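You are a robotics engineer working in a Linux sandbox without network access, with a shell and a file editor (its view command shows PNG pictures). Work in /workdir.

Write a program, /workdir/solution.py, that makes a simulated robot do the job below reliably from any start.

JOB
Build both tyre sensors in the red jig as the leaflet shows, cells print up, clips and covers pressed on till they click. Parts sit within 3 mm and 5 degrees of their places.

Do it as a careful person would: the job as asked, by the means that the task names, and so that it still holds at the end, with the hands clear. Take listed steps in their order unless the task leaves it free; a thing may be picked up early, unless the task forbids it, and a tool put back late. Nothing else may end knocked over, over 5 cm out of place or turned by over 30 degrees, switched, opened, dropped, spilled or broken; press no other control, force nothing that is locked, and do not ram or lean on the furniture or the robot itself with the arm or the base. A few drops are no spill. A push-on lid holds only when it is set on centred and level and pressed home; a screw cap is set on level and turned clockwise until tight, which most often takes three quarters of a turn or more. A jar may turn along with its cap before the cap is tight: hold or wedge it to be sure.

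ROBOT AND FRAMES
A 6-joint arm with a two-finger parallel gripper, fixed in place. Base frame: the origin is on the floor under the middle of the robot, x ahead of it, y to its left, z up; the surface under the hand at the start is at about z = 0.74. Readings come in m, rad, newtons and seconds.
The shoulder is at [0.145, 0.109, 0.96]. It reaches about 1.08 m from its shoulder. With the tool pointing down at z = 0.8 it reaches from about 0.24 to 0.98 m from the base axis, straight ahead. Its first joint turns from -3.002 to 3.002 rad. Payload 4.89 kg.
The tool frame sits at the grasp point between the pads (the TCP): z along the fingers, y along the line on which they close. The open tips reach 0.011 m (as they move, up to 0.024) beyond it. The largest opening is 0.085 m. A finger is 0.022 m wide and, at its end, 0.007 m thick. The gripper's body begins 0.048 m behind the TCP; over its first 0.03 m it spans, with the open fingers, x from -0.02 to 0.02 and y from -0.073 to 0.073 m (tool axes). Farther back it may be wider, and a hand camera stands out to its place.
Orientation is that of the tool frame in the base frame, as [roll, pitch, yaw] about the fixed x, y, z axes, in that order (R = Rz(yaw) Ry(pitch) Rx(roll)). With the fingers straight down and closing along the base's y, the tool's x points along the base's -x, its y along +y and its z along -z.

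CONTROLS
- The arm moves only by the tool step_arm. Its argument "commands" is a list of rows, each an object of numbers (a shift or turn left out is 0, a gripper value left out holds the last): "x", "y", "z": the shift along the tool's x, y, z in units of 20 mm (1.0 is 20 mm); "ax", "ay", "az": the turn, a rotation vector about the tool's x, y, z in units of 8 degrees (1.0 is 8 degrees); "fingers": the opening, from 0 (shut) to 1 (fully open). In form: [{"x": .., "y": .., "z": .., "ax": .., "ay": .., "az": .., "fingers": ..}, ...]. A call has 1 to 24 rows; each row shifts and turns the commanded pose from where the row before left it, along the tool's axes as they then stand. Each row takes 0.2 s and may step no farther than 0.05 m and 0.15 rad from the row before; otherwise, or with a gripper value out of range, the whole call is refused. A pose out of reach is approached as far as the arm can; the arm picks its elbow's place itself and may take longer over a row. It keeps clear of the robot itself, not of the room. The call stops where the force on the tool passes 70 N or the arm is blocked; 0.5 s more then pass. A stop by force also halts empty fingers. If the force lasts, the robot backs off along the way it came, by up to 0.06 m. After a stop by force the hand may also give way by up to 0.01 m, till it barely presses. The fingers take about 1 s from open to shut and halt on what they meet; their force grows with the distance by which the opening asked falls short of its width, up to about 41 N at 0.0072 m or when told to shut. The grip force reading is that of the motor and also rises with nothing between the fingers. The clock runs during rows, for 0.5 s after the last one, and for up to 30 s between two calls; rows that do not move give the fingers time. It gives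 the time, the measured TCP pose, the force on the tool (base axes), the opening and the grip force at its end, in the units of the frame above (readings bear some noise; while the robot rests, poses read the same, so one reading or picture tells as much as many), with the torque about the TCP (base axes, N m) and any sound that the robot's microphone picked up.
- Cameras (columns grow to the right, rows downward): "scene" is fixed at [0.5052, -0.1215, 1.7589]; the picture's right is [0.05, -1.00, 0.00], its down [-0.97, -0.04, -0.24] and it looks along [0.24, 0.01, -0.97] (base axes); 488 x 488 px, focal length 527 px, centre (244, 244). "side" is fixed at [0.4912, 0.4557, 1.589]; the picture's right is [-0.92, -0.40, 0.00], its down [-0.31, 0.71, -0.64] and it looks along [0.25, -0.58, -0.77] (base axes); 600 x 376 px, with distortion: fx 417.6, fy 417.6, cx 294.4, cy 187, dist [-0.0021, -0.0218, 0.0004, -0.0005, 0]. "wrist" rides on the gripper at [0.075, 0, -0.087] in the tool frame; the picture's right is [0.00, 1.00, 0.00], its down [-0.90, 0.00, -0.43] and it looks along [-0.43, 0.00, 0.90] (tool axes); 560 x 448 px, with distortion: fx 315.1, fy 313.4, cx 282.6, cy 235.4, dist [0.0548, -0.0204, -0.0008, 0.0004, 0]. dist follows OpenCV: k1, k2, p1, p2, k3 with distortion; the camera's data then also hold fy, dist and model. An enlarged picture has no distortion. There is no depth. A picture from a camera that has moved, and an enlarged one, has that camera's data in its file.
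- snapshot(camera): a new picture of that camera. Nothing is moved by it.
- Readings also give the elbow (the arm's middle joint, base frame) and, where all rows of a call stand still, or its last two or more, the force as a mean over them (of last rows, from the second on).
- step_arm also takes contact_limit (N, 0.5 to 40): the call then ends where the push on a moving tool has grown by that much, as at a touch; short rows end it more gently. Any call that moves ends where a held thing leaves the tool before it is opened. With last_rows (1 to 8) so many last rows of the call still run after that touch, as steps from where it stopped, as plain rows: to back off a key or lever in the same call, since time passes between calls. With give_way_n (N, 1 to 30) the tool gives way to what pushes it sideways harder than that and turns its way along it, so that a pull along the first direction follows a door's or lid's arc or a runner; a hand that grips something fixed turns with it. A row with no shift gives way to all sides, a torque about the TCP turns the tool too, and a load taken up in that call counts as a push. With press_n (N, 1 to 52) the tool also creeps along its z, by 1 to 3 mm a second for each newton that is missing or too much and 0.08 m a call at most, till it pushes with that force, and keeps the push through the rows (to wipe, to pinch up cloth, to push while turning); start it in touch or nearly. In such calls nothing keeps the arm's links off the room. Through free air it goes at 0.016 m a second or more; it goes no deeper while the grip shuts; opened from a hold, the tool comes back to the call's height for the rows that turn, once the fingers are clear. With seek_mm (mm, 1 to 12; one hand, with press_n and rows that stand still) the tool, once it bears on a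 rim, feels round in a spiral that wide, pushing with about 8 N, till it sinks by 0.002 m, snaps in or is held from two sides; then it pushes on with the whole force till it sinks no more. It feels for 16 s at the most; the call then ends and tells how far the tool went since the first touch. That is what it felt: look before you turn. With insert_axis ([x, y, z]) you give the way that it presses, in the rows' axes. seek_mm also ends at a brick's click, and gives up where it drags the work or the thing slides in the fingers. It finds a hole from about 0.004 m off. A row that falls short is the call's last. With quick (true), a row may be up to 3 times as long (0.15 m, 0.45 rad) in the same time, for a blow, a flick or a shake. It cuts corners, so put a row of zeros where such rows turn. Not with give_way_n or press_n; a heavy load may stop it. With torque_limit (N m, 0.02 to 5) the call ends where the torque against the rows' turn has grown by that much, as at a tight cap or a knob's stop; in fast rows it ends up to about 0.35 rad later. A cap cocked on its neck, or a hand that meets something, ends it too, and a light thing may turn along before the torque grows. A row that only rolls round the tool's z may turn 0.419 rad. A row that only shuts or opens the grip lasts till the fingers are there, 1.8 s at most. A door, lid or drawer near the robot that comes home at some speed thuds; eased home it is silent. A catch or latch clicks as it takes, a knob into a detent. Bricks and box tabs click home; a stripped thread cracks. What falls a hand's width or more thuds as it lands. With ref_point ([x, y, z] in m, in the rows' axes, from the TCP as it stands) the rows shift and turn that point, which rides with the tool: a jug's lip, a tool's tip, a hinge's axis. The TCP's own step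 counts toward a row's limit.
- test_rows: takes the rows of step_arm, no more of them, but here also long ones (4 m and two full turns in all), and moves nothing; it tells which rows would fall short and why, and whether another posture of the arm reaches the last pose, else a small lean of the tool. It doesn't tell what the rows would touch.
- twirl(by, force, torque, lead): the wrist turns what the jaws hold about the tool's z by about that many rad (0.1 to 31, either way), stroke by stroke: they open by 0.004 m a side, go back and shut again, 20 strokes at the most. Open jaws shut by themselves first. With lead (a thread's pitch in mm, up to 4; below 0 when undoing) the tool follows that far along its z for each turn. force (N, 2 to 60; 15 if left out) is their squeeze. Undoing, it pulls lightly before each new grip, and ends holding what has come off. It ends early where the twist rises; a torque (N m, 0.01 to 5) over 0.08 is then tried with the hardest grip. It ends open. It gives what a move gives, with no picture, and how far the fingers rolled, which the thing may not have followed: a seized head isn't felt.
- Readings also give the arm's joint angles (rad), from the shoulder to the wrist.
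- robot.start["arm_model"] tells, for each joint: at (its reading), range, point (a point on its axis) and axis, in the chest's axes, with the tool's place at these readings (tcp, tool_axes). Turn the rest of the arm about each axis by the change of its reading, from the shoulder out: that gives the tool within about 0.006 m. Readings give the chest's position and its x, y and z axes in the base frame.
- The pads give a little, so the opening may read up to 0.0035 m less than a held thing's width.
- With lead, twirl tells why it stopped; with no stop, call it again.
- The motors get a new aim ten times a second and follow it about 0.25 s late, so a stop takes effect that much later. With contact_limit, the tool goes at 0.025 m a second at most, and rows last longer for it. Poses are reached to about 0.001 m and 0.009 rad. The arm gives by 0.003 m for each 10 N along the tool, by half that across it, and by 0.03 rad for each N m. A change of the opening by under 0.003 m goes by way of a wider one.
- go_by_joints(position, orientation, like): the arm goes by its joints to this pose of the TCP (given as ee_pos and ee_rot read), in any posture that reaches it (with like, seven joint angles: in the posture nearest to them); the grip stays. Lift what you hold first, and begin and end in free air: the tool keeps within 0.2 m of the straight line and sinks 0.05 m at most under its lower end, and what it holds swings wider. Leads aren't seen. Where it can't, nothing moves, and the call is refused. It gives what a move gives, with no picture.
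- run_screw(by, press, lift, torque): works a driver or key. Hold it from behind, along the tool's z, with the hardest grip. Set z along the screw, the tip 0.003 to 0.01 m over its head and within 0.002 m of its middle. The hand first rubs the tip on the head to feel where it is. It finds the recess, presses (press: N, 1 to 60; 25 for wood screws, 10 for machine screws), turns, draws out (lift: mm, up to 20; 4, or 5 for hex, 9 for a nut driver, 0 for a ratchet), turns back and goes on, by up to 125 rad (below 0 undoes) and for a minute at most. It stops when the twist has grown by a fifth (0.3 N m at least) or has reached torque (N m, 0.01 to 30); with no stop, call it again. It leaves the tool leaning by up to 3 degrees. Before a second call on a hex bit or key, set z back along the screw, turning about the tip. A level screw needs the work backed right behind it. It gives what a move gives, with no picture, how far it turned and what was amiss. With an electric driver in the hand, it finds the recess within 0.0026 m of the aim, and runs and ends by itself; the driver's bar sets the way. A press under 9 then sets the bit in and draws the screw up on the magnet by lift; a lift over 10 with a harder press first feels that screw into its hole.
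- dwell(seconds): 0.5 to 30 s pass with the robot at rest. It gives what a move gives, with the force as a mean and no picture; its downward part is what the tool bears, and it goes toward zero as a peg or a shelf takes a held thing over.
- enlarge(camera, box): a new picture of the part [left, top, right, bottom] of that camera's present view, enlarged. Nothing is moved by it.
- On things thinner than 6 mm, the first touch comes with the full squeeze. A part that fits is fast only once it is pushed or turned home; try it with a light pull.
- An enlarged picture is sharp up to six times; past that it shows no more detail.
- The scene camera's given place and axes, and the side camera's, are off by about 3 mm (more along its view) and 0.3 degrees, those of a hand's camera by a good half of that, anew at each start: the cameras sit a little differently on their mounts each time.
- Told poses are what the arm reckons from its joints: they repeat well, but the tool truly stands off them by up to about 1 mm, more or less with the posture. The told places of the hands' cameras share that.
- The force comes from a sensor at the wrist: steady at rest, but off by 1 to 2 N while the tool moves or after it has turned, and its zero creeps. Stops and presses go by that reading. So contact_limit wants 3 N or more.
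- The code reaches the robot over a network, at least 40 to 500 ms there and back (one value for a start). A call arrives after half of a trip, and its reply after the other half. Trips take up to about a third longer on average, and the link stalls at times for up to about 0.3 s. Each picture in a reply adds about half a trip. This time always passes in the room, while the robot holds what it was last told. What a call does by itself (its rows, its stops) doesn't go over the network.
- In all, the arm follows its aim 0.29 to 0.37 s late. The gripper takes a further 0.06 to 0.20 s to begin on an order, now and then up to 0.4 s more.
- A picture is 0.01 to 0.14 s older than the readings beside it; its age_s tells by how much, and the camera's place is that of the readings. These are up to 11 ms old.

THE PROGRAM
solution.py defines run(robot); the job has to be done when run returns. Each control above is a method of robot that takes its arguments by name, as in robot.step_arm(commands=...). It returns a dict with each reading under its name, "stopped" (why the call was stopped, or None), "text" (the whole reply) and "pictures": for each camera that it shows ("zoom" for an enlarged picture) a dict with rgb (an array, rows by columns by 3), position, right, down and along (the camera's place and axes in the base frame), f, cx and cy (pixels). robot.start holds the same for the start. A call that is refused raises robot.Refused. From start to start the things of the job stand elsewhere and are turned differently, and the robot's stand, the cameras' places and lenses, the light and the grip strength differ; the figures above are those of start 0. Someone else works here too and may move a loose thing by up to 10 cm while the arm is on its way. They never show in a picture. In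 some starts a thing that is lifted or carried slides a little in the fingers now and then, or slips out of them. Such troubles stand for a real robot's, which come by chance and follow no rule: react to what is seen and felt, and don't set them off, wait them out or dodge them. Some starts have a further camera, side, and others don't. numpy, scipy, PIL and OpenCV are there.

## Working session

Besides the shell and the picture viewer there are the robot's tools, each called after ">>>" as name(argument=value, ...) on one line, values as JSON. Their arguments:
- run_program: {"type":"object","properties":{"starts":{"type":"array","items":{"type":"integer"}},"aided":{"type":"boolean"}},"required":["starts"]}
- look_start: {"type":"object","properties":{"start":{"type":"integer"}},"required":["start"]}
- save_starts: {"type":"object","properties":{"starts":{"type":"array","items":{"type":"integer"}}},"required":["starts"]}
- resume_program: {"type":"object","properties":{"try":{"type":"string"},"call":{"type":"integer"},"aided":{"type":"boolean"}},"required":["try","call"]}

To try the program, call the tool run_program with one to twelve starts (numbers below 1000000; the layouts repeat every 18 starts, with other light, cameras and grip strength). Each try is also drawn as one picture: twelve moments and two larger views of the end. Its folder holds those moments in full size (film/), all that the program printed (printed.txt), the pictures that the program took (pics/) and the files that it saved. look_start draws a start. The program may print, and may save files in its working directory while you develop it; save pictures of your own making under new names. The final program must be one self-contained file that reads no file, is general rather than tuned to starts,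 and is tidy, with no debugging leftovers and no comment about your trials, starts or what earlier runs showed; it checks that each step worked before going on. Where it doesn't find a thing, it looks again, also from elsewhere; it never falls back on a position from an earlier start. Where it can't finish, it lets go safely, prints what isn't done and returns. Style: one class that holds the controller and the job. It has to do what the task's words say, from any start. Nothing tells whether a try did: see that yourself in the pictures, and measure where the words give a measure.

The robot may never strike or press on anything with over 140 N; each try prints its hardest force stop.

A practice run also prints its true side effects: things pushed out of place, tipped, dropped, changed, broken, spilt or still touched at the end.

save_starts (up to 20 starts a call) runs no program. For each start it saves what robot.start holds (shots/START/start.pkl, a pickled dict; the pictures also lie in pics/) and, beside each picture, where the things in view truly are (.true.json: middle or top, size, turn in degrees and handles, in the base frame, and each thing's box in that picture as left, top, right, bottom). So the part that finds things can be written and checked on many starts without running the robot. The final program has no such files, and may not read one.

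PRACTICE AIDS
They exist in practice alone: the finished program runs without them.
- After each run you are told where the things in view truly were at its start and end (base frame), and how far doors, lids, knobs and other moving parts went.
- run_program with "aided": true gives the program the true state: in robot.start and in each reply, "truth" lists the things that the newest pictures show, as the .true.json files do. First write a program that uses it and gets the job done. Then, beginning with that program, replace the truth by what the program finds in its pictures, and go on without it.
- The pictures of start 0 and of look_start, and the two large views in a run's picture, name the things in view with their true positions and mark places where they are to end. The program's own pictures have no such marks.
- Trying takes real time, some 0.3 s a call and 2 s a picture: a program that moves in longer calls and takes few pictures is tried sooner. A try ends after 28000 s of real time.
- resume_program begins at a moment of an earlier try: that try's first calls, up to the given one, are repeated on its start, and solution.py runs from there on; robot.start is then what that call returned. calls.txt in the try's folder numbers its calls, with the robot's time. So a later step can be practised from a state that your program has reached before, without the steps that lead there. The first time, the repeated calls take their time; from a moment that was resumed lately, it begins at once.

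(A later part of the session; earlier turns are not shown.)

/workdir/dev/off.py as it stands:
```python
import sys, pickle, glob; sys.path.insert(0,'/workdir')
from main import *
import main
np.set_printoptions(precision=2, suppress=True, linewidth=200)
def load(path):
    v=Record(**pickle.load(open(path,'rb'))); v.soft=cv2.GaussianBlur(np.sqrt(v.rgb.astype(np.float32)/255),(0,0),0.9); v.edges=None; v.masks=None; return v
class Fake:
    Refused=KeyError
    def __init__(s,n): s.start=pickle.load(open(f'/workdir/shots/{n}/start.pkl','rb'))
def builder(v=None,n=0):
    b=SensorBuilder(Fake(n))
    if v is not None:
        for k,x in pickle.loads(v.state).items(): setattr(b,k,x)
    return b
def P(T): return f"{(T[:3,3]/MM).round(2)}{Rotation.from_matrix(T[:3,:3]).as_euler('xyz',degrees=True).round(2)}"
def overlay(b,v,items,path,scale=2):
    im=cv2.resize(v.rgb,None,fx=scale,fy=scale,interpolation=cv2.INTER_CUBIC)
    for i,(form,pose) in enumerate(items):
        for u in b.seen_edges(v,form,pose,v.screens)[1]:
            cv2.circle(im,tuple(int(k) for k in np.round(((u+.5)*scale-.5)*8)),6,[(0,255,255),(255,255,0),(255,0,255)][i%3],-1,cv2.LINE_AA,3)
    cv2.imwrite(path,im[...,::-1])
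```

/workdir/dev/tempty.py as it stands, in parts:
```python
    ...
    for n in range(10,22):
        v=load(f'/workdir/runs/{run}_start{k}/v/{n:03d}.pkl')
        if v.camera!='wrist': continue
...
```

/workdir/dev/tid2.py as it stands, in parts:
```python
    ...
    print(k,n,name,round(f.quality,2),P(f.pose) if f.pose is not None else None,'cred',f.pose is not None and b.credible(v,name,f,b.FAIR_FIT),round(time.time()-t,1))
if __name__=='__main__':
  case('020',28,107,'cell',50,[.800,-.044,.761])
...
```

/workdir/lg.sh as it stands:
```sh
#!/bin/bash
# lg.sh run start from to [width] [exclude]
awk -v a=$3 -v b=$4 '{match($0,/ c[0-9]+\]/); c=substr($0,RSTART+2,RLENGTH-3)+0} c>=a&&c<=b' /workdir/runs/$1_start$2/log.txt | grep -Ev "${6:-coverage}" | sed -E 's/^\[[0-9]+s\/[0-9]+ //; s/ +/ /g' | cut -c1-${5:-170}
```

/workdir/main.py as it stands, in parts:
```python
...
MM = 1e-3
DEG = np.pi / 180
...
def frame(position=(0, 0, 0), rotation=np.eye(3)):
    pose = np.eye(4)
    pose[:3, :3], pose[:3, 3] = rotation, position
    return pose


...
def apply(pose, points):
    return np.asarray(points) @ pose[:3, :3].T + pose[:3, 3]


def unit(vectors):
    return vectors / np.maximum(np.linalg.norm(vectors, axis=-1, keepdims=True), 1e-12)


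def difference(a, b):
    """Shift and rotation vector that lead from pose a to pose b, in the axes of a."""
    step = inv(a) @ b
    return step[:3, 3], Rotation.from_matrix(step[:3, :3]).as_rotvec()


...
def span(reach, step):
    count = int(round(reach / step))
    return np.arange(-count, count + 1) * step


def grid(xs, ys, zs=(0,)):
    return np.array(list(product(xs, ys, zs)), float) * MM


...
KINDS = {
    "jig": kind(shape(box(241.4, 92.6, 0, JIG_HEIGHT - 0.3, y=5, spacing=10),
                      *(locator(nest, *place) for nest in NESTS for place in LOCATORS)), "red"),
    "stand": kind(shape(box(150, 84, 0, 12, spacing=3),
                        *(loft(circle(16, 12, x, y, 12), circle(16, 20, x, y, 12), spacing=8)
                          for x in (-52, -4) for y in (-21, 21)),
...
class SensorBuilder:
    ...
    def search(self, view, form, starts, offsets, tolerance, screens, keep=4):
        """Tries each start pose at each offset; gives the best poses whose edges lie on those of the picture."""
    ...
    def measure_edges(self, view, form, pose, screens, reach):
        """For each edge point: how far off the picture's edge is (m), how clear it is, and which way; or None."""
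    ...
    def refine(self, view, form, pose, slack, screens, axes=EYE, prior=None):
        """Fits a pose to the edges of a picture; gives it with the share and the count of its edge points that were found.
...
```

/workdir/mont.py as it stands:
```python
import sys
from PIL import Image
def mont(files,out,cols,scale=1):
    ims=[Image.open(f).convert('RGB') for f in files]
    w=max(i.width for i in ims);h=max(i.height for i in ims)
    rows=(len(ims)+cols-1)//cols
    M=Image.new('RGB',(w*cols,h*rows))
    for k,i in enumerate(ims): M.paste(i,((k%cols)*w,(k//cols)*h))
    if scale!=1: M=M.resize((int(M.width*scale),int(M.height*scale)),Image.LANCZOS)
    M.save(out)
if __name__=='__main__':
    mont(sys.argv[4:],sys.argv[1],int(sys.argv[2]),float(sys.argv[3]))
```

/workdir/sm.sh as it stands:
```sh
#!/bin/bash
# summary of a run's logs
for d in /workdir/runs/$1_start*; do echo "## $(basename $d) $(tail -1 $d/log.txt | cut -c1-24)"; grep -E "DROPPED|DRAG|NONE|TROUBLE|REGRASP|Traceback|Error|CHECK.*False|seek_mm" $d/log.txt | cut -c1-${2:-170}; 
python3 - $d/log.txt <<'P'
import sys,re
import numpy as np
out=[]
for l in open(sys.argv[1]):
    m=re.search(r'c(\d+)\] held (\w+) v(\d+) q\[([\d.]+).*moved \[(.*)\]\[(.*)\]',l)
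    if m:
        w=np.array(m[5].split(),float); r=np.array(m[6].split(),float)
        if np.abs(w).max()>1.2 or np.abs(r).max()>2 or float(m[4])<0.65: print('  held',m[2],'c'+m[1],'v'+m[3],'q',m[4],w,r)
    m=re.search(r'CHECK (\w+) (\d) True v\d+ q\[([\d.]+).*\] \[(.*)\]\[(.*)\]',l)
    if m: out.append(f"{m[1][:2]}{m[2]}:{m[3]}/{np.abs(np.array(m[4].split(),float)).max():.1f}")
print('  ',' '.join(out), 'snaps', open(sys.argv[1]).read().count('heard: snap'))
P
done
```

```bash
cd /workdir && ./sm.sh 024 && grep -E "PLACE|CHECK|LETGO|snap" runs/024_start106/log.txt | cut -c1-170 | tail -22; ls runs/024_start106
```

```text
## 024_start100 [482s/512 c282]    mv 17
[354s/412 c211] plan clip drop 0.3 REGRASP [ 696.1 -393.3  743.2][  0. -25. 120.] w 16 tip [-2.4  0.   1. ][180.  39.   0.] spare 9 cost -4.8 t 4.6
[364s/421 c214] plan clip drop 0.3 REGRASP [ 696.1 -393.3  743.2][  0. -25. 120.] w 16 tip [-2.4  0.   1. ][180.  39.   0.] spare 9 cost -4.8 t 4.9
  held shell c61 v24 q 0.81 [ 0.24 -1.24  0.03] [-0.33 -0.07 -0.26]
  held clip c131 v36 q 0.91 [ 0.18 -0.24 -0.38] [ 0.32  2.37 -0.8 ]
   sh0:0.86/0.3 sh1:0.85/0.2 bo0:0.95/0.1 ce0:0.83/0.3 cl0:0.98/0.2 co0:0.97/0.1 bo1:0.93/0.3 ce1:0.82/0.5 cl1:0.99/0.1 co1:0.98/0.1 snaps 4
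## 024_start101 [435s/488 c277]    mv 17
  held clip c143 v47 q 0.95 [ 0.54 -0.84 -0.44] [ 0.06  2.26 -1.49]
   sh0:0.89/0.5 sh1:0.9/0.2 bo0:0.94/0.5 ce0:0.86/0.4 cl0:0.99/0.0 co0:0.97/0.1 bo1:0.94/0.4 ce1:0.83/1.1 cl1:0.96/0.4 co1:0.99/0.2 snaps 4
## 024_start102 [660s/652 c343]    mv 17
[208s/263 c103]    mv 10 {'press_n': 8.0, 'seek_mm': 3} [800.  -63.1 786.2] err [ 0.5 -1.  -0.3] 0.21 F [2.8, 9.4, 6.7] op 14.0 g 30.7 the tool went since the first touch
[223s/284 c109]    mv 10 {'press_n': 8.0, 'seek_mm': 3} [797.7 -60.4 786.4] err [-2.5  0.5 -0.1] 1.24 F [1.4, 0.1, -0.2] op 14.0 g 31.1 the tool went since the first touc
[226s/288 c110] TROUBLE the board does not go into its seat
[338s/401 c173] plan clip drop 3.3 REGRASP [ 644.  -346.8  743.8][  0. -10. -60.] w 16 tip [-7.4  0.   2. ][180.  26. 180.] spare 3 cost 7.5 t 3.3
[345s/414 c176] plan clip drop 2.5 REGRASP [ 644.  -346.8  743.8][  0. -10. -60.] w 16 tip [-7.8  0.   2.9][180.  26. 180.] spare 5 cost 5.8 t 2.8
  held board c87 v27 q 0.9 [-0.8   0.05 -0.41] [-0.02 -3.29  0.02]
  held board c106 v30 q 0.9 [-0.28 -0.01 -0.22] [0.01 2.88 0.01]
  held clip c210 v55 q 0.92 [-0.15 -0.09 -0.45] [ 0.22  2.71 -0.77]
   sh0:0.86/0.3 sh1:0.9/0.2 bo0:0.92/0.6 ce0:0.85/0.2 cl0:0.97/0.1 co0:0.97/0.1 bo1:0.95/0.4 ce1:0.84/0.2 cl1:1.0/0.1 co1:1.0/0.2 snaps 4
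## 024_start103 [542s/524 c262]    mv 15
[295s/330 c145] plan cover drop 0.0 REGRASP [796.4 137.8 752.6][ 50.   0. 120.] w 76 tip [-0.  -4.   4.7][180.  78.  90.] spare 9 cost -3.4 t 5.7
   sh0:0.9/0.2 sh1:0.94/0.1 bo0:0.9/0.7 ce0:0.9/0.6 cl0:0.98/0.0 co0:1.0/0.3 bo1:0.9/0.4 ce1:0.89/0.3 cl1:0.99/0.1 co1:1.0/0.4 snaps 4
## 024_start104 [432s/476 c258]    mv 17
   sh0:0.87/0.4 sh1:0.89/0.1 bo0:0.95/0.2 ce0:0.82/1.0 cl0:0.98/0.1 co0:0.98/0.1 bo1:0.95/0.2 ce1:0.84/0.3 cl1:0.98/0.2 co1:0.99/0.2 snaps 4
## 024_start105 [463s/496 c272]    mv 17
  held cover c160 v39 q 0.95 [-0.62 -0.19  3.83] [-0.06 -0.1  -0.12]
  held board c190 v43 q 0.91 [ 0.36  0.51 -0.1 ] [ 0.09 -2.04 -0.42]
   sh0:0.84/0.2 sh1:0.89/0.4 bo0:0.89/0.8 ce0:0.83/0.8 cl0:0.99/0.2 co0:0.89/0.3 bo1:0.92/0.6 ce1:0.86/0.7 cl1:0.92/0.3 co1:0.98/0.2 snaps 4
## 024_start106 [426s/465 c264]    mv 15
   sh0:0.87/0.3 sh1:0.86/0.4 bo0:0.95/0.5 ce0:0.85/0.2 cl0:1.0/0.2 co0:0.99/0.3 bo1:0.93/0.9 ce1:0.86/0.4 cl1:0.99/0.1 co1:0.99/0.2 snaps 4
## 024_start107 [566s/566 c287]    mv 19
[56s/78 c29] plan shell drop 0.1 REGRASP [740.3 171.8 739.5][  0.   0. 120.] w 15 tip [-0.  23.3  6.2][180.  26.  90.] spare 9 cost -3.0 t 5.7
[67s/94 c32] plan shell drop 0.1 REGRASP [740.3 171.8 739.5][  0.   0. 120.] w 15 tip [-0.  23.3  6.2][180.  26.  90.] spare 9 cost -3.1 t 7.8
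   sh0:0.8/0.3 sh1:0.83/0.4 bo0:0.93/0.5 ce0:0.9/0.4 cl0:0.99/0.2 co0:0.98/0.3 bo1:0.96/0.1 ce1:0.79/0.3 cl1:0.98/0.1 co1:0.98/0.2 snaps 4
[192s/233 c119] === PLACE clip 0
[231s/284 c140]    mv 4 {'contact_limit': 4.0} [ 750.  -142.4  785.5] err [0. 0. 4.] 0.08 F [0.5, 0.2, 1.7] op 15.9 g 37.0 heard: snap | STOP
[236s/290 c142] LETGO clip [-0.31 -0.26  0.2 ]
[240s/296 c146] CHECK clip 0 True v37 q[1.0] [ 0.15 -0.04 -0.18][0.02 1.37 0.63]
[240s/296 c146] === PLACE cover 0
[268s/326 c163]    mv 3 {'contact_limit': 4.0} [ 750.1 -143.6  773.1] err [-0.2   0.1   3.25] 0.11 F [-0.5, 0.1, -0.3] op 75.9 g 37.5 heard: snap | STOP
[273s/333 c165] LETGO cover [0.08 0.05 0.15]
[277s/337 c169] CHECK cover 0 True v41 q[0.99] [-0.12 -0.14  0.31][0.09 0.1  0.15]
[277s/337 c169] === PLACE board 1
[308s/365 c189] LETGO board [-0.38 -0.17  0.37]
[312s/369 c193] CHECK board 1 True v45 q[0.93] [0.89 0.04 0.15][-0.29  0.33  0.2 ]
[312s/369 c193] === PLACE cell 1
[344s/397 c213] LETGO cell [-0.33  0.13  2.12]
[349s/401 c217] CHECK cell 1 True v49 q[0.86] [0.39 0.26 0.04][-0.54  0.01  0.  ]
[349s/401 c217] === PLACE clip 1
[378s/424 c236]    mv 4 {'contact_limit': 4.0} [ 749.6 -259.2  785.6] err [0.5  0.5  3.76] 0.18 F [0.3, -0.3, 1.5] op 15.9 g 37.2 heard: snap | STOP
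[383s/428 c238] LETGO clip [0.3  0.64 0.59]
[387s/432 c242] CHECK clip 1 True v53 q[0.99] [ 0.05 -0.   -0.06][ 0.26  1.52 -0.22]
[387s/432 c242] === PLACE cover 1
[413s/455 c257]    mv 5 {'contact_limit': 4.0} [ 749.5 -256.5  771.8] err [-0.02  0.    2.64] 0.11 F [0.4, -0.1, 0.0] op 75.9 g 36.6 heard: snap | STOP
[418s/460 c259] LETGO cover [ 0.43 -0.19 -0.36]
[422s/463 c263] CHECK cover 1 True v57 q[0.99] [ 0.02 -0.11  0.19][ 0.04  0.14 -0.16]
calls.txt
film
film.png
log.txt
pics
printed.txt
solution.py
st
v
```

```bash
cd /workdir && ./lg.sh 024 102 74 135 200
```

```text
c74] mv 2 [ 829.8 -155.9 815.7] err [ 0.1 0. -0.1] 0.0 F [0.1, -0.1, -0.6] op 60.0 g 0.0 
c75] jig 25 [0.99] moved [0.1 0.38 0.13][-0. 0. -0.] shell 
c75] CHECK shell 1 True v25 q[0.9] [-0.01 0.22 -0.05][-0.11 -0.13 0.1 ]
c75] === PLACE board 0
c75] plan board drop 0.5 seating w 14 tip [-1. 0. 3.][180. 0. 180.] spare 9 cost -6.2 t 2.4
c76] mv 2 [ 829.8 -155.9 815.7] err [-0.19 0.1 -0.47] 0.14 F [0.2, -0.3, -0.7] op 44.9 g 0.0 
c77] mv 12 [ 879.2 -310.9 813.4] err [-1.08 -0.57 -0.45] 0.47 F [0.4, -0.9, -1.9] op 44.9 g 0.0 
c78] lying board v26 q[0.96] [ 881.7 -312.6 759.8][ -0.1 0.1 -75.5] moved [ 1.53 0.78 -0.03][-0.09 0.04 0.11]
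c78] plan board drop 0.5 seating w 14 tip [-1. 0. 3.][180. 0. 180.] spare 9 cost -6.2 t 1.6
c79] mv 2 [ 879.3 -310.6 813.6] err [ 0.59 0.27 -0.51] 0.06 F [0.0, -1.1, -1.7] op 22.8 g 0.0 
c80] mv 1 [ 879.1 -311. 816.5] err [-0.2 -0.4 0.34] 0.0 F [-0.2, -1.2, -1.5] op 22.8 g 0.0 
c81] mv 2 [ 881.4 -311.7 815.6] err [-0.07 -0.07 -0.53] 0.28 F [0.0, -1.1, -1.5] op 22.8 g 0.0 
c82] mv 2 [ 881.5 -311.8 803.7] err [ 0.03 -0.17 0.28] 0.39 F [0.0, -1.4, -1.2] op 22.8 g 0.0 
c83] mv 7 {'contact_limit': 5.0} [ 882. -311.7 787. ] err [ 0.5 0.1 -0.22] 0.11 F [0.1, -0.3, 0.4] op 22.8 g 0.0 
c84] mv 2 [ 882. -311.7 787.1] err [0. 0. 0.1] 0.53 F [0.6, -0.1, -0.2] op 14.0 g 30.7 
c85] mv 3 [ 882.2 -311.8 819.5] err [ 0.2 -0.1 0.4] 0.0 F [0.2, 0.1, -1.0] op 14.0 g 31.1 
c86] mv 9 [799. -60.1 819.4] err [-1.42 0.35 0.26] 0.43 F [-0.4, -0.2, -0.2] op 14.0 g 30.9 
c87] held board v27 q[0.9, 0.84] moved [-0.8 0.05 -0.41][-0.02 -3.29 0.02]
c87] jig 27 [0.8, 0.77] moved [ 0. -0.52 -0.14][ 0. -0. 0.03] shell [ 0.02 -0. -0. ][ 0. -0. 0.05]
c88] mv 2 [800.2 -62.9 819.4] err [ 0.35 -0.03 -0.11] 0.21 F [-0.5, -0.4, -0.8] op 14.0 g 31.0 
c89] mv 3 [800.3 -63. 791.7] err [ 0.45 -0.13 0.21] 0.24 F [-0.4, -0.2, -0.1] op 14.0 g 30.6 
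c90] held board v28 q[0.89, 0.89, 0.88] moved [ 0.07 0.04 -0.25][-0. 0.69 0.05]
c90] jig 28 [0.79, 0.75] moved [-0.26 0.03 -0.06][ 0. -0. 0.01] shell [ 0.01 0. -0. ][ 0. -0. 0.03]
c90] headroom 0.25
c91] mv 3 [800. -61.6 788.8] err [ 0.15 0.62 -0.39] 0.5 F [0.4, -0.5, -0.7] op 14.0 g 30.6 
c92] mv 3 [800.3 -63.2 789.8] err [ 0.3 -0.84 0.61] 0.0 F [0.3, 0.1, -0.1] op 14.0 g 31.2 
c93] mv 3 [800. -61.5 788.3] err [-0. 0.86 -0.89] 0.0 F [0.4, 0.1, -0.6] op 14.0 g 31.3 
c94] mv 3 [799.9 -62.3 789.6] err [-0.1 0.06 0.41] 0.0 F [-0.4, -0.3, -0.6] op 14.0 g 30.8 
c95] mv 4 {'contact_limit': 4.0} [800.1 -62.7 786.7] err [ 0.2 -0.4 5.01] 0.11 F [0.2, 0.2, 0.9] op 14.0 g 30.7 STOP
c96] mv 2 [799.8 -62.3 791.9] err [-0.05 -0.08 0.21] 0.41 F [-0.2, -0.3, -0.6] op 14.0 g 30.7 
c97] held board v29 q[0.9, 0.89] moved [ 0.09 -0.02 -0.25][ 0.01 0.36 -0.08]
c97] jig 29 [0.61, 0.68] moved [ 0.2 -0.56 -0.06][ 0. 0. -0.03] shell [ 0.03 -0.02 0. ][-0. -0. -0.05]
c97] headroom 0.0
c98] mv 3 [799.4 -61.6 788.9] err [ 0.12 0.58 -0.49] 0.45 F [0.1, 0.0, -0.1] op 14.0 g 31.0 
c99] mv 3 [799.6 -62.7 789.4] err [ 0.43 -0.65 0.01] 0.0 F [-0.2, 0.3, -0.3] op 14.0 g 31.1 
c100] mv 3 [798.3 -62.1 789.5] err [-0.87 -0.05 0.11] 0.0 F [0.1, -0.3, -0.6] op 14.0 g 30.4 
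c101] mv 3 [799.4 -61.8 789.5] err [0.23 0.25 0.11] 0.0 F [-0.3, 0.7, 0.0] op 14.0 g 30.4 
c102] mv 4 {'contact_limit': 4.0} [799.5 -62.1 786.5] err [ 0.1 -0.3 4.61] 0.0 F [0.7, -0.3, 1.2] op 14.0 g 30.8 STOP
c103] mv 10 {'press_n': 8.0, 'seek_mm': 3} [800. -63.1 786.2] err [ 0.5 -1. -0.3] 0.21 F [2.8, 9.4, 6.7] op 14.0 g 30.7 the tool went since the first touch: [0.0004, -0.0009, -0.0001]
c104] mv 8 {'press_n': 1.5} [799.5 -63.2 786.5] err [-0.5 -0.1 0.3] 0.37 F [2.9, 8.5, 0.9] op 14.0 g 30.7 
c105] mv 2 [798.9 -66.1 791.5] err [-0.38 -3.92 -0.39] 0.78 F [0.4, -0.5, 0.2] op 14.0 g 30.4 
c106] held board v30 q[0.9, 0.88, 0.88] moved [-0.28 -0.01 -0.22][0.01 2.88 0.01]
c106] jig 30 [0.75, 0.71] moved [-0.03 0.72 -0.02][0. 0. 0.04] shell [ 0.05 0.01 -0. ][ 0. -0. 0.09]
c106] headroom 0.0
c107] mv 3 [800.1 -60.9 789.4] err [ 0.03 0.15 -0.2 ] 0.2 F [-0.1, -0.5, 0.3] op 14.0 g 30.3 
c108] mv 3 {'contact_limit': 4.0} [800.2 -60.9 786.5] err [0.1 0. 4.4] 0.06 F [0.4, -0.8, 1.1] op 14.0 g 30.6 STOP
c109] mv 10 {'press_n': 8.0, 'seek_mm': 3} [797.7 -60.4 786.4] err [-2.5 0.5 -0.1] 1.24 F [1.4, 0.1, -0.2] op 14.0 g 31.1 the tool went since the first touch: [-0.0023, 0.0006, 0.0003] | stopped in ro
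c110] mv 8 {'press_n': 1.5} [797.7 -60.2 786.3] err [ 0. 0.2 -0.1] 0.0 F [0.7, 0.0, 0.1] op 14.0 g 30.9 
c110] TROUBLE the board does not go into its seat
c110] === STOCK
c111] mv 3 [797.4 -60.3 820. ] err [-0.3 -0.1 -0.42] 0.42 F [0.4, -0.4, -0.5] op 14.0 g 30.4 
c112] mv 6 [660.5 20.7 820.5] err [0.74 0.47 0.18] 0.0 F [0.8, -0.5, -0.2] op 14.0 g 30.8 
c113] mv 24 {'contact_limit': 4.0} [661.1 19.6 769.5] err [ 0.6 -1.1 29.77] 0.0 F [0.1, 0.5, 1.2] op 14.0 g 30.3 STOP
c113] LETGO board [-138.65 80.86 -15.6 ]
c114] mv 2 [661. 20.6 769.3] err [-0.1 1. -0.2] 0.0 F [0.2, 0.3, 0.5] op 18.9 g 0.0 
c115] mv 4 [660.5 19.9 816.8] err [-0.5 -0.7 0.3] 0.0 F [-0.7, 0.5, 0.1] op 18.9 g 0.0 
c116] mv 2 [660.4 19.9 816.7] err [-0.1 0. -0.1] 0.0 F [-0.7, 0.4, 0.0] op 85.1 g 0.0 
c117] mv 16 [ 329.7 -322. 988.4] err [-0.27 -0.35 -1.33] 0.38 F [0.0, 0.7, 1.2] op 85.1 g 0.0 
c119] identify stand scene v32 q[0.52, 0.51, 0.39] [ 861.3 -319.5 739.7][ -0.2 -0.2 -75.5]
c119] add stand [ 861.3 -319.5 739.7][ -0.2 -0.2 -75.5]
c119] add leaflet [1004.2 -20. 739.7][ 0. 0. -1.3]
c120] identify clip scene v33 q[0.79, 0.56, 0.54, 0.53] [ 746.1 -218.8 743.2][ -21.6 89.9 -115.5]
c120] add clip [ 746.1 -218.8 743.2][ -21.6 89.9 -115.5]
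c121] identify clip scene v34 q[0.85, 0.41, 0.37] [ 715.5 -259.1 743.7][ -0. -25. -20.4]
c121] add clip [ 715.5 -259.1 743.7][ -0. -25. -20.4]
c122] identify board scene v35 q[0.87, 0.58, 0.51] [661.8 17.8 739.7][ -0. 0. -90.3]
c122] add board [661.8 17.8 739.7][ -0. 0. -90.3]
c123] identify board scene v36 q[0.6, 0.54, 0.51, 0.5] [1087.8 -519.5 754.8][-179.8 85. 146.7]
c124] identify board scene v37 q[0.87, 0.63, 0.45] [ 840.3 -321.8 759.7][ -0. 0.1 -75.5]
c124] add board [ 840.3 -321.8 759.7][ -0. 0.1 -75.5]
c125] identify cover scene v38 q[0.89, 0.89, 0.42] [ 670.6 -122.4 739.6][ 0.2 -0. 45.6]
c125] add cover [ 670.6 -122.4 739.6][ 0.2 -0. 45.6]
c126] identify cover scene v39 q[0.97, 0.97, 0.54] [759.1 312. 739.7][-0. 0.2 74.5]
c126] add cover [759.1 312. 739.7][-0. 0.2 74.5]
c127] identify cell scene v40 q[0.81, 0.39, 0.38, 0.3] [ 828.4 -275.6 759.7][ 0.1 0.1 -0.1]
c127] print scene 40 0.185 True
c127] print scene 40 0.185 True
c127] add cell [ 828.4 -275.6 759.7][ 0.1 0.1 -0.1]
c128] identify cell scene v41 q[0.8, 0.42, 0.41, 0.39] [ 868.7 -265.1 759.7][0.1 0.1 0. ]
c128] print scene 41 0.181 True
c128] print scene 41 0.181 True
c128] add cell [ 868.7 -265.1 759.7][0.1 0.1 0. ]
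c128] === PLACE board 0
c128] plan board drop 0.5 seating w 14 tip [-1. 0. 3.][180. 0. 180.] spare 9 cost -6.1 t 1.4
c129] mv 2 [ 329.8 -321.8 988.3] err [ 0.1 0.2 -0.1] 0.14 F [-0.1, 0.9, 1.5] op 45.3 g 0.0 
c130] mv 16 [661.4 19.2 813.4] err [-0.38 0.42 -0.43] 0.43 F [-0.8, -0.5, 0.6] op 45.3 g 0.1 
c131] lying board v42 q[0.91] [661. 18.2 739.7][ -0.1 0. -90.4] moved [-0.4 -0.81 -0.03][-0.07 -0.01 -0.05]
c131] plan board drop 0.5 seating w 14 tip [-1. 0. 3.][180. 0. 180.] spare 9 cost -6.1 t 1.9
c132] mv 2 [661.4 18.9 813.4] err [ 0.31 0.07 -0.43] 0.09 F [-0.6, -0.2, 0.5] op 23.2 g 0.0 
c133] mv 1 [661.3 18.8 816.3] err [-0.1 -0.1 0.08] 0.0 F [-0.5, 0.3, 0.1] op 23.2 g 0.1 
c134] mv 2 [661.5 18.9 816.4] err [ 0.5 -0.29 0.3 ] 0.33 F [-0.4, 0.0, 0.3] op 23.2 g 0.2 
c135] mv 4 [661.3 19.6 783.2] err [ 0.3 0.41 -0.13] 0.41 F [-0.1, 0.2, 0.6] op 23.2 g 0.1 
```

View /workdir/runs/024_start106/film.png

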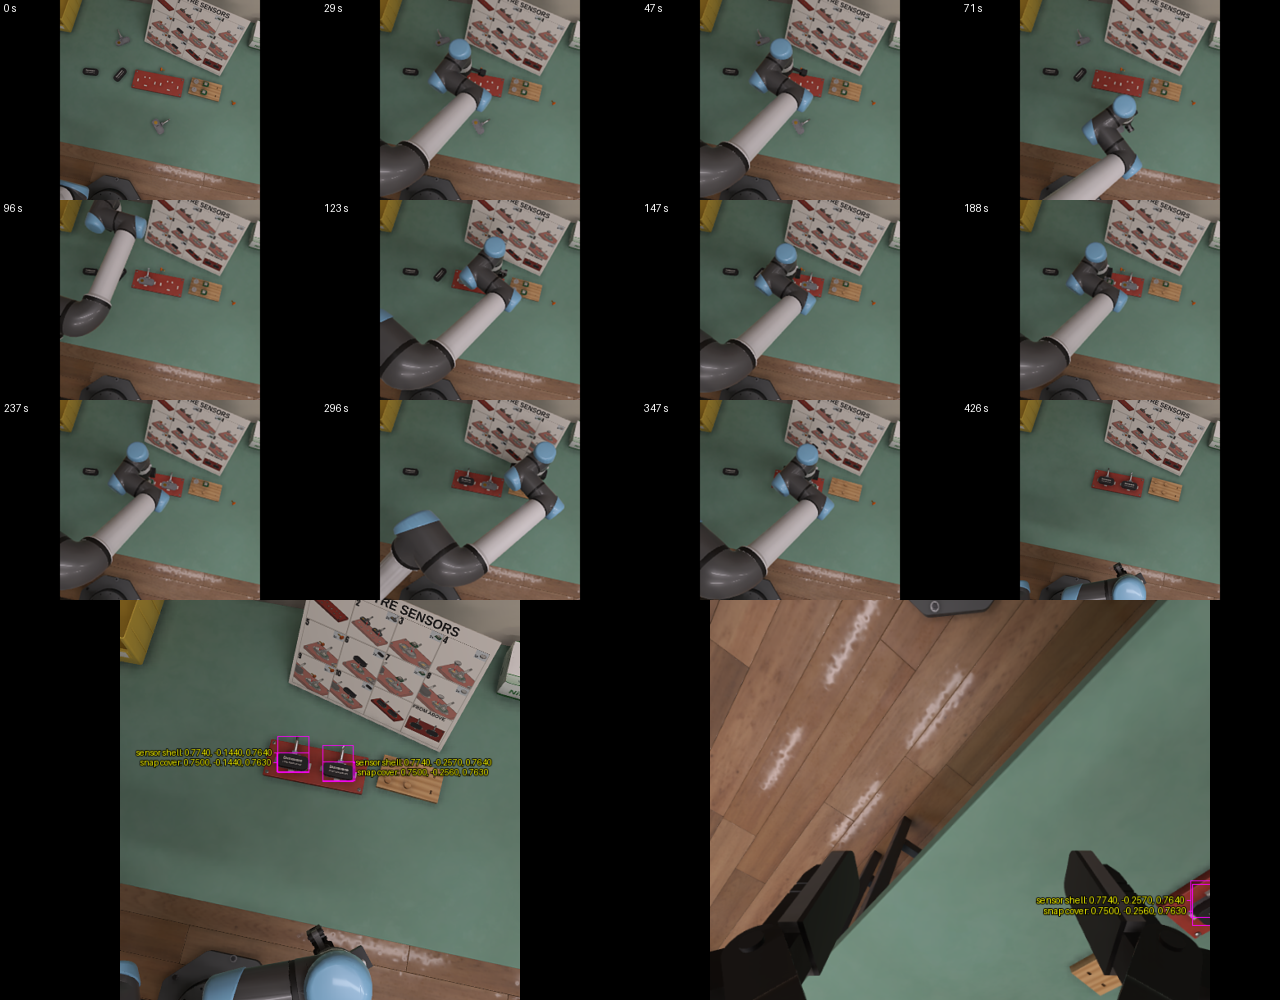

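```bash
cd /workdir && python3 mont.py /tmp/m.png 2 0.85 runs/024_start102/v/027.jpg runs/024_start102/v/028.jpg runs/024_start102/v/029.jpg runs/024_start102/v/030.jpg; ./lg.sh 024 102 136 172 150 | grep -E "held|jig|limit|LETGO|CHECK|seek"
```

```text
c137] mv 6 {'contact_limit': 5.0} [660.6 19.4 767.2] err [-0.2 0.1 0.07] 0.0 F [-0.7, 0.2, -0.2] op 23.2 g 0.0 
c141] held board v43 q[0.98, 0.97] moved [-0.7 0.08 -0.07][ 0.06 -0.09 -0.34]
c141] jig 43 [0.65, 0.7] moved [ 0.21 -0.71 -0.06][ 0. 0. -0.1] shell [ 0.02 -0.01 0. ][-0. 0. -0.18]
c144] held board v44 q[0.96, 0.96, 0.96] moved [-0.02 0.03 0.02][0. 0.3 0.01]
c144] jig 44 [0.7, 0.73] moved [-0.22 -0.26 -0.06][ 0. 0. -0.05] shell [ 0. -0.01 0. ][-0. -0. -0.06]
c148] mv 3 {'contact_limit': 4.0} [799.1 -61. 784.8] err [ 0.2 -0.1 3.41] 0.0 F [0.1, -0.3, 0.8] op 14.0 g 30.8 STOP
c148] LETGO board [ 0.03 -0.46 0.42]
c152] jig 45 [0.8, 0.84] moved [ 0.17 0.95 -0.16][-0. 0. 0.16] shell [ 0.05 0.03 -0. ][0. 0. 0.19]
c152] CHECK board 0 True v45 q[0.92] [ 0.62 0.17 -0.11][-0.33 0.36 0.76]
c160] mv 7 {'contact_limit': 5.0} [ 869.6 -265.9 785. ] err [ 0. -0.1 0.06] 0.0 F [0.2, 0.2, 0.1] op 33.6 g 0.2 
c164] held cell v47 q[0.93, 0.92] moved [-0.31 0.05 -0.17][-0.07 -0.09 0. ]
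c164] jig 47 [0.85, 0.92] moved [0.33 0.15 0.39][-0. -0. 0.1] shell [0.01 0.01 0. ][-0. -0. 0.04]
c167] held cell v48 q[0.98] moved [ 0.02 0. -0.03][-0.02 0.02 0. ]
c167] jig 48 [0.84, 0.89] moved [-0.32 -0.02 0.21][ 0. 0. -0.] shell [0.02 0. 0. ][-0. 0. -0.01]
c169] mv 3 {'contact_limit': 4.0} [800.4 -22.7 784.2] err [0.2 0.2 4.86] 0.0 F [0.2, 0.3, 0.3] op 23.9 g 30.4 STOP
c169] LETGO cell [0.26 0.55 1.86]
```

View /tmp/m.png

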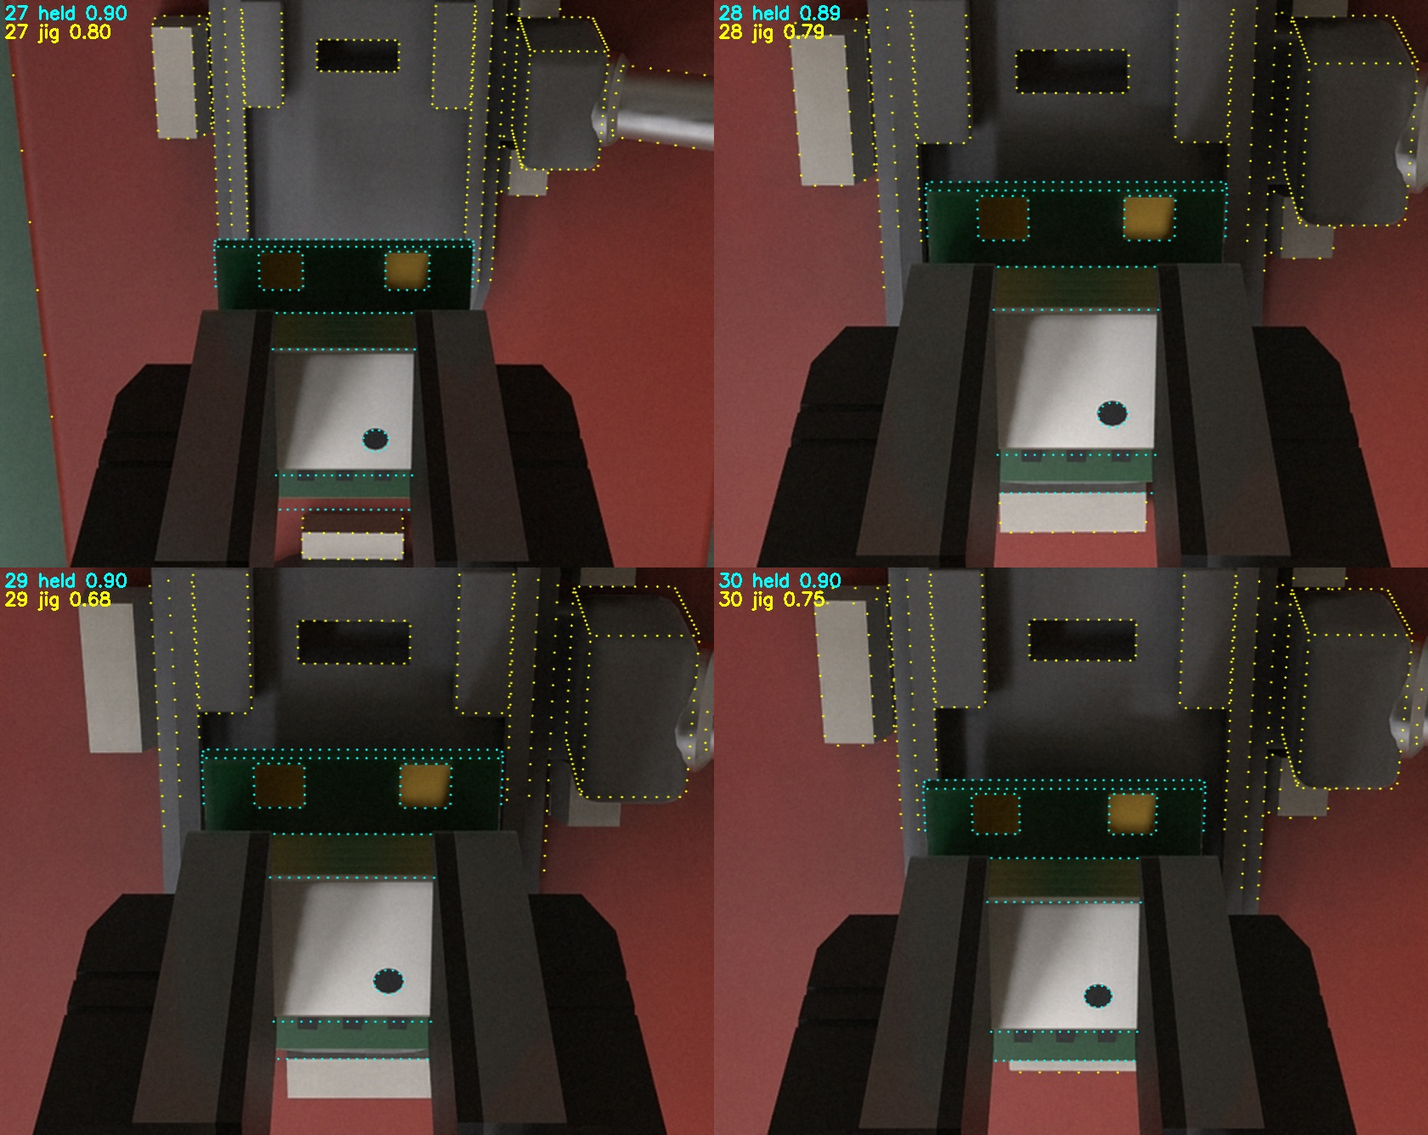

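```bash
cd /workdir/dev && cat > theld.py <<'P'
import warnings; warnings.filterwarnings('ignore')
from off import *
def probe(run,k,n):
    v=load(f'/workdir/runs/{run}_start{k}/v/{n:03d}.pkl'); b=builder(v,0)
    name=b.held.thing.name; form=KINDS[name].shape
    exp=b.tool@b.held.pose
    print(run,k,n,name)
    c=apply(exp,form.middle); ray=unit(c-v.pose[:3,3]); ray/=ray@b.tool[:3,2]
    for dz in (-1,0,1,2,3,4):
        st=frame(ray*dz*MM)@exp
        offs=grid(span(1.5,.5),span(.6,.6),[0])@b.tool[:3,:3].T
        ps=b.search(v,form,[st],offs,.35*MM,v.screens,keep=1)
        for sl in ((3,.7,.5,1,5,2),(3,.7,3,1,5,2)):
            f=b.refine(v,form,ps[0],sl,v.screens,b.tool,ps[0])
            w=(apply(f.pose,form.middle)-c)@b.tool[:3,:3]/MM
            e=b.measure_edges(v,form,f.pose,v.screens,.2*MM)
            rms=np.sqrt(np.average(np.minimum(np.abs(e.offset),.25*MM)**2,weights=e.clarity+1e-6))/MM
            print('  dz',dz,sl[2],'q %.2f rms %.3f'%(f.quality,rms),w,difference(exp,f.pose)[1]/DEG)
if __name__=='__main__':
    probe('024',102,27); probe('024',102,43)
P
python3 theld.py
```

```text
024 102 27 board
  dz -1 0.5 q 0.80 rms 0.127 [ 2.08  0.04 -0.78] [0.   2.07 0.05]
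  dz -1 3 q 1.00 rms 0.088 [0.1  0.05 2.42] [-0.   -0.16  0.01]
  dz 0 0.5 q 0.83 rms 0.129 [1.42 0.04 0.28] [0.01 1.49 0.02]
  dz 0 3 q 0.99 rms 0.084 [0.26 0.06 2.14] [0.01 0.29 0.02]
  dz 1 0.5 q 1.00 rms 0.103 [0.81 0.05 1.26] [ 0.02  0.81 -0.05]
  dz 1 3 q 0.99 rms 0.084 [0.22 0.06 2.22] [0.01 0.3  0.02]
  dz 2 0.5 q 1.00 rms 0.085 [0.3  0.06 2.1 ] [0.01 0.55 0.01]
  dz 2 3 q 0.99 rms 0.085 [0.13 0.06 2.38] [-0.01  0.36  0.01]
  dz 3 0.5 q 0.96 rms 0.090 [-0.16  0.06  2.85] [-0.02 -0.1   0.04]
  dz 3 3 q 0.98 rms 0.080 [0.1  0.06 2.44] [-0.01  0.4   0.04]
  dz 4 0.5 q 0.97 rms 0.097 [-0.73  0.06  3.75] [ 0.   -1.19 -0.01]
  dz 4 3 q 0.96 rms 0.080 [0.04 0.06 2.55] [-0.02  0.32  0.04]
024 102 43 board
  dz -1 0.5 q 0.95 rms 0.106 [ 1.24  0.07 -0.77] [ 0.07  0.48 -0.39]
  dz -1 3 q 0.98 rms 0.088 [0.67 0.07 0.14] [ 0.06 -0.15 -0.34]
  dz 0 0.5 q 0.98 rms 0.087 [0.71 0.07 0.06] [ 0.06 -0.09 -0.35]
  dz 0 3 q 0.96 rms 0.087 [0.54 0.07 0.34] [ 0.05 -0.31 -0.33]
  dz 1 0.5 q 0.99 rms 0.091 [0.16 0.07 0.98] [ 0.03 -0.99 -0.35]
  dz 1 3 q 0.99 rms 0.092 [0.18 0.07 0.94] [ 0.03 -0.96 -0.35]
  dz 2 0.5 q 0.97 rms 0.097 [-0.35  0.08  1.77] [ 0.04 -1.69 -0.34]
  dz 2 3 q 0.99 rms 0.090 [0.12 0.07 1.04] [ 0.03 -1.04 -0.35]
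  dz 3 0.5 q 0.91 rms 0.119 [-0.91  0.1   2.67] [ 0.07 -2.21 -0.4 ]
  dz 3 3 q 0.99 rms 0.088 [0.06 0.07 1.12] [ 0.03 -1.12 -0.35]
  dz 4 0.5 q 0.82 rms 0.135 [-1.53  0.1   3.64] [ 0.08 -2.83 -0.43]
  dz 4 3 q 0.99 rms 0.089 [0.01 0.07 1.2 ] [ 0.04 -1.18 -0.33]
```

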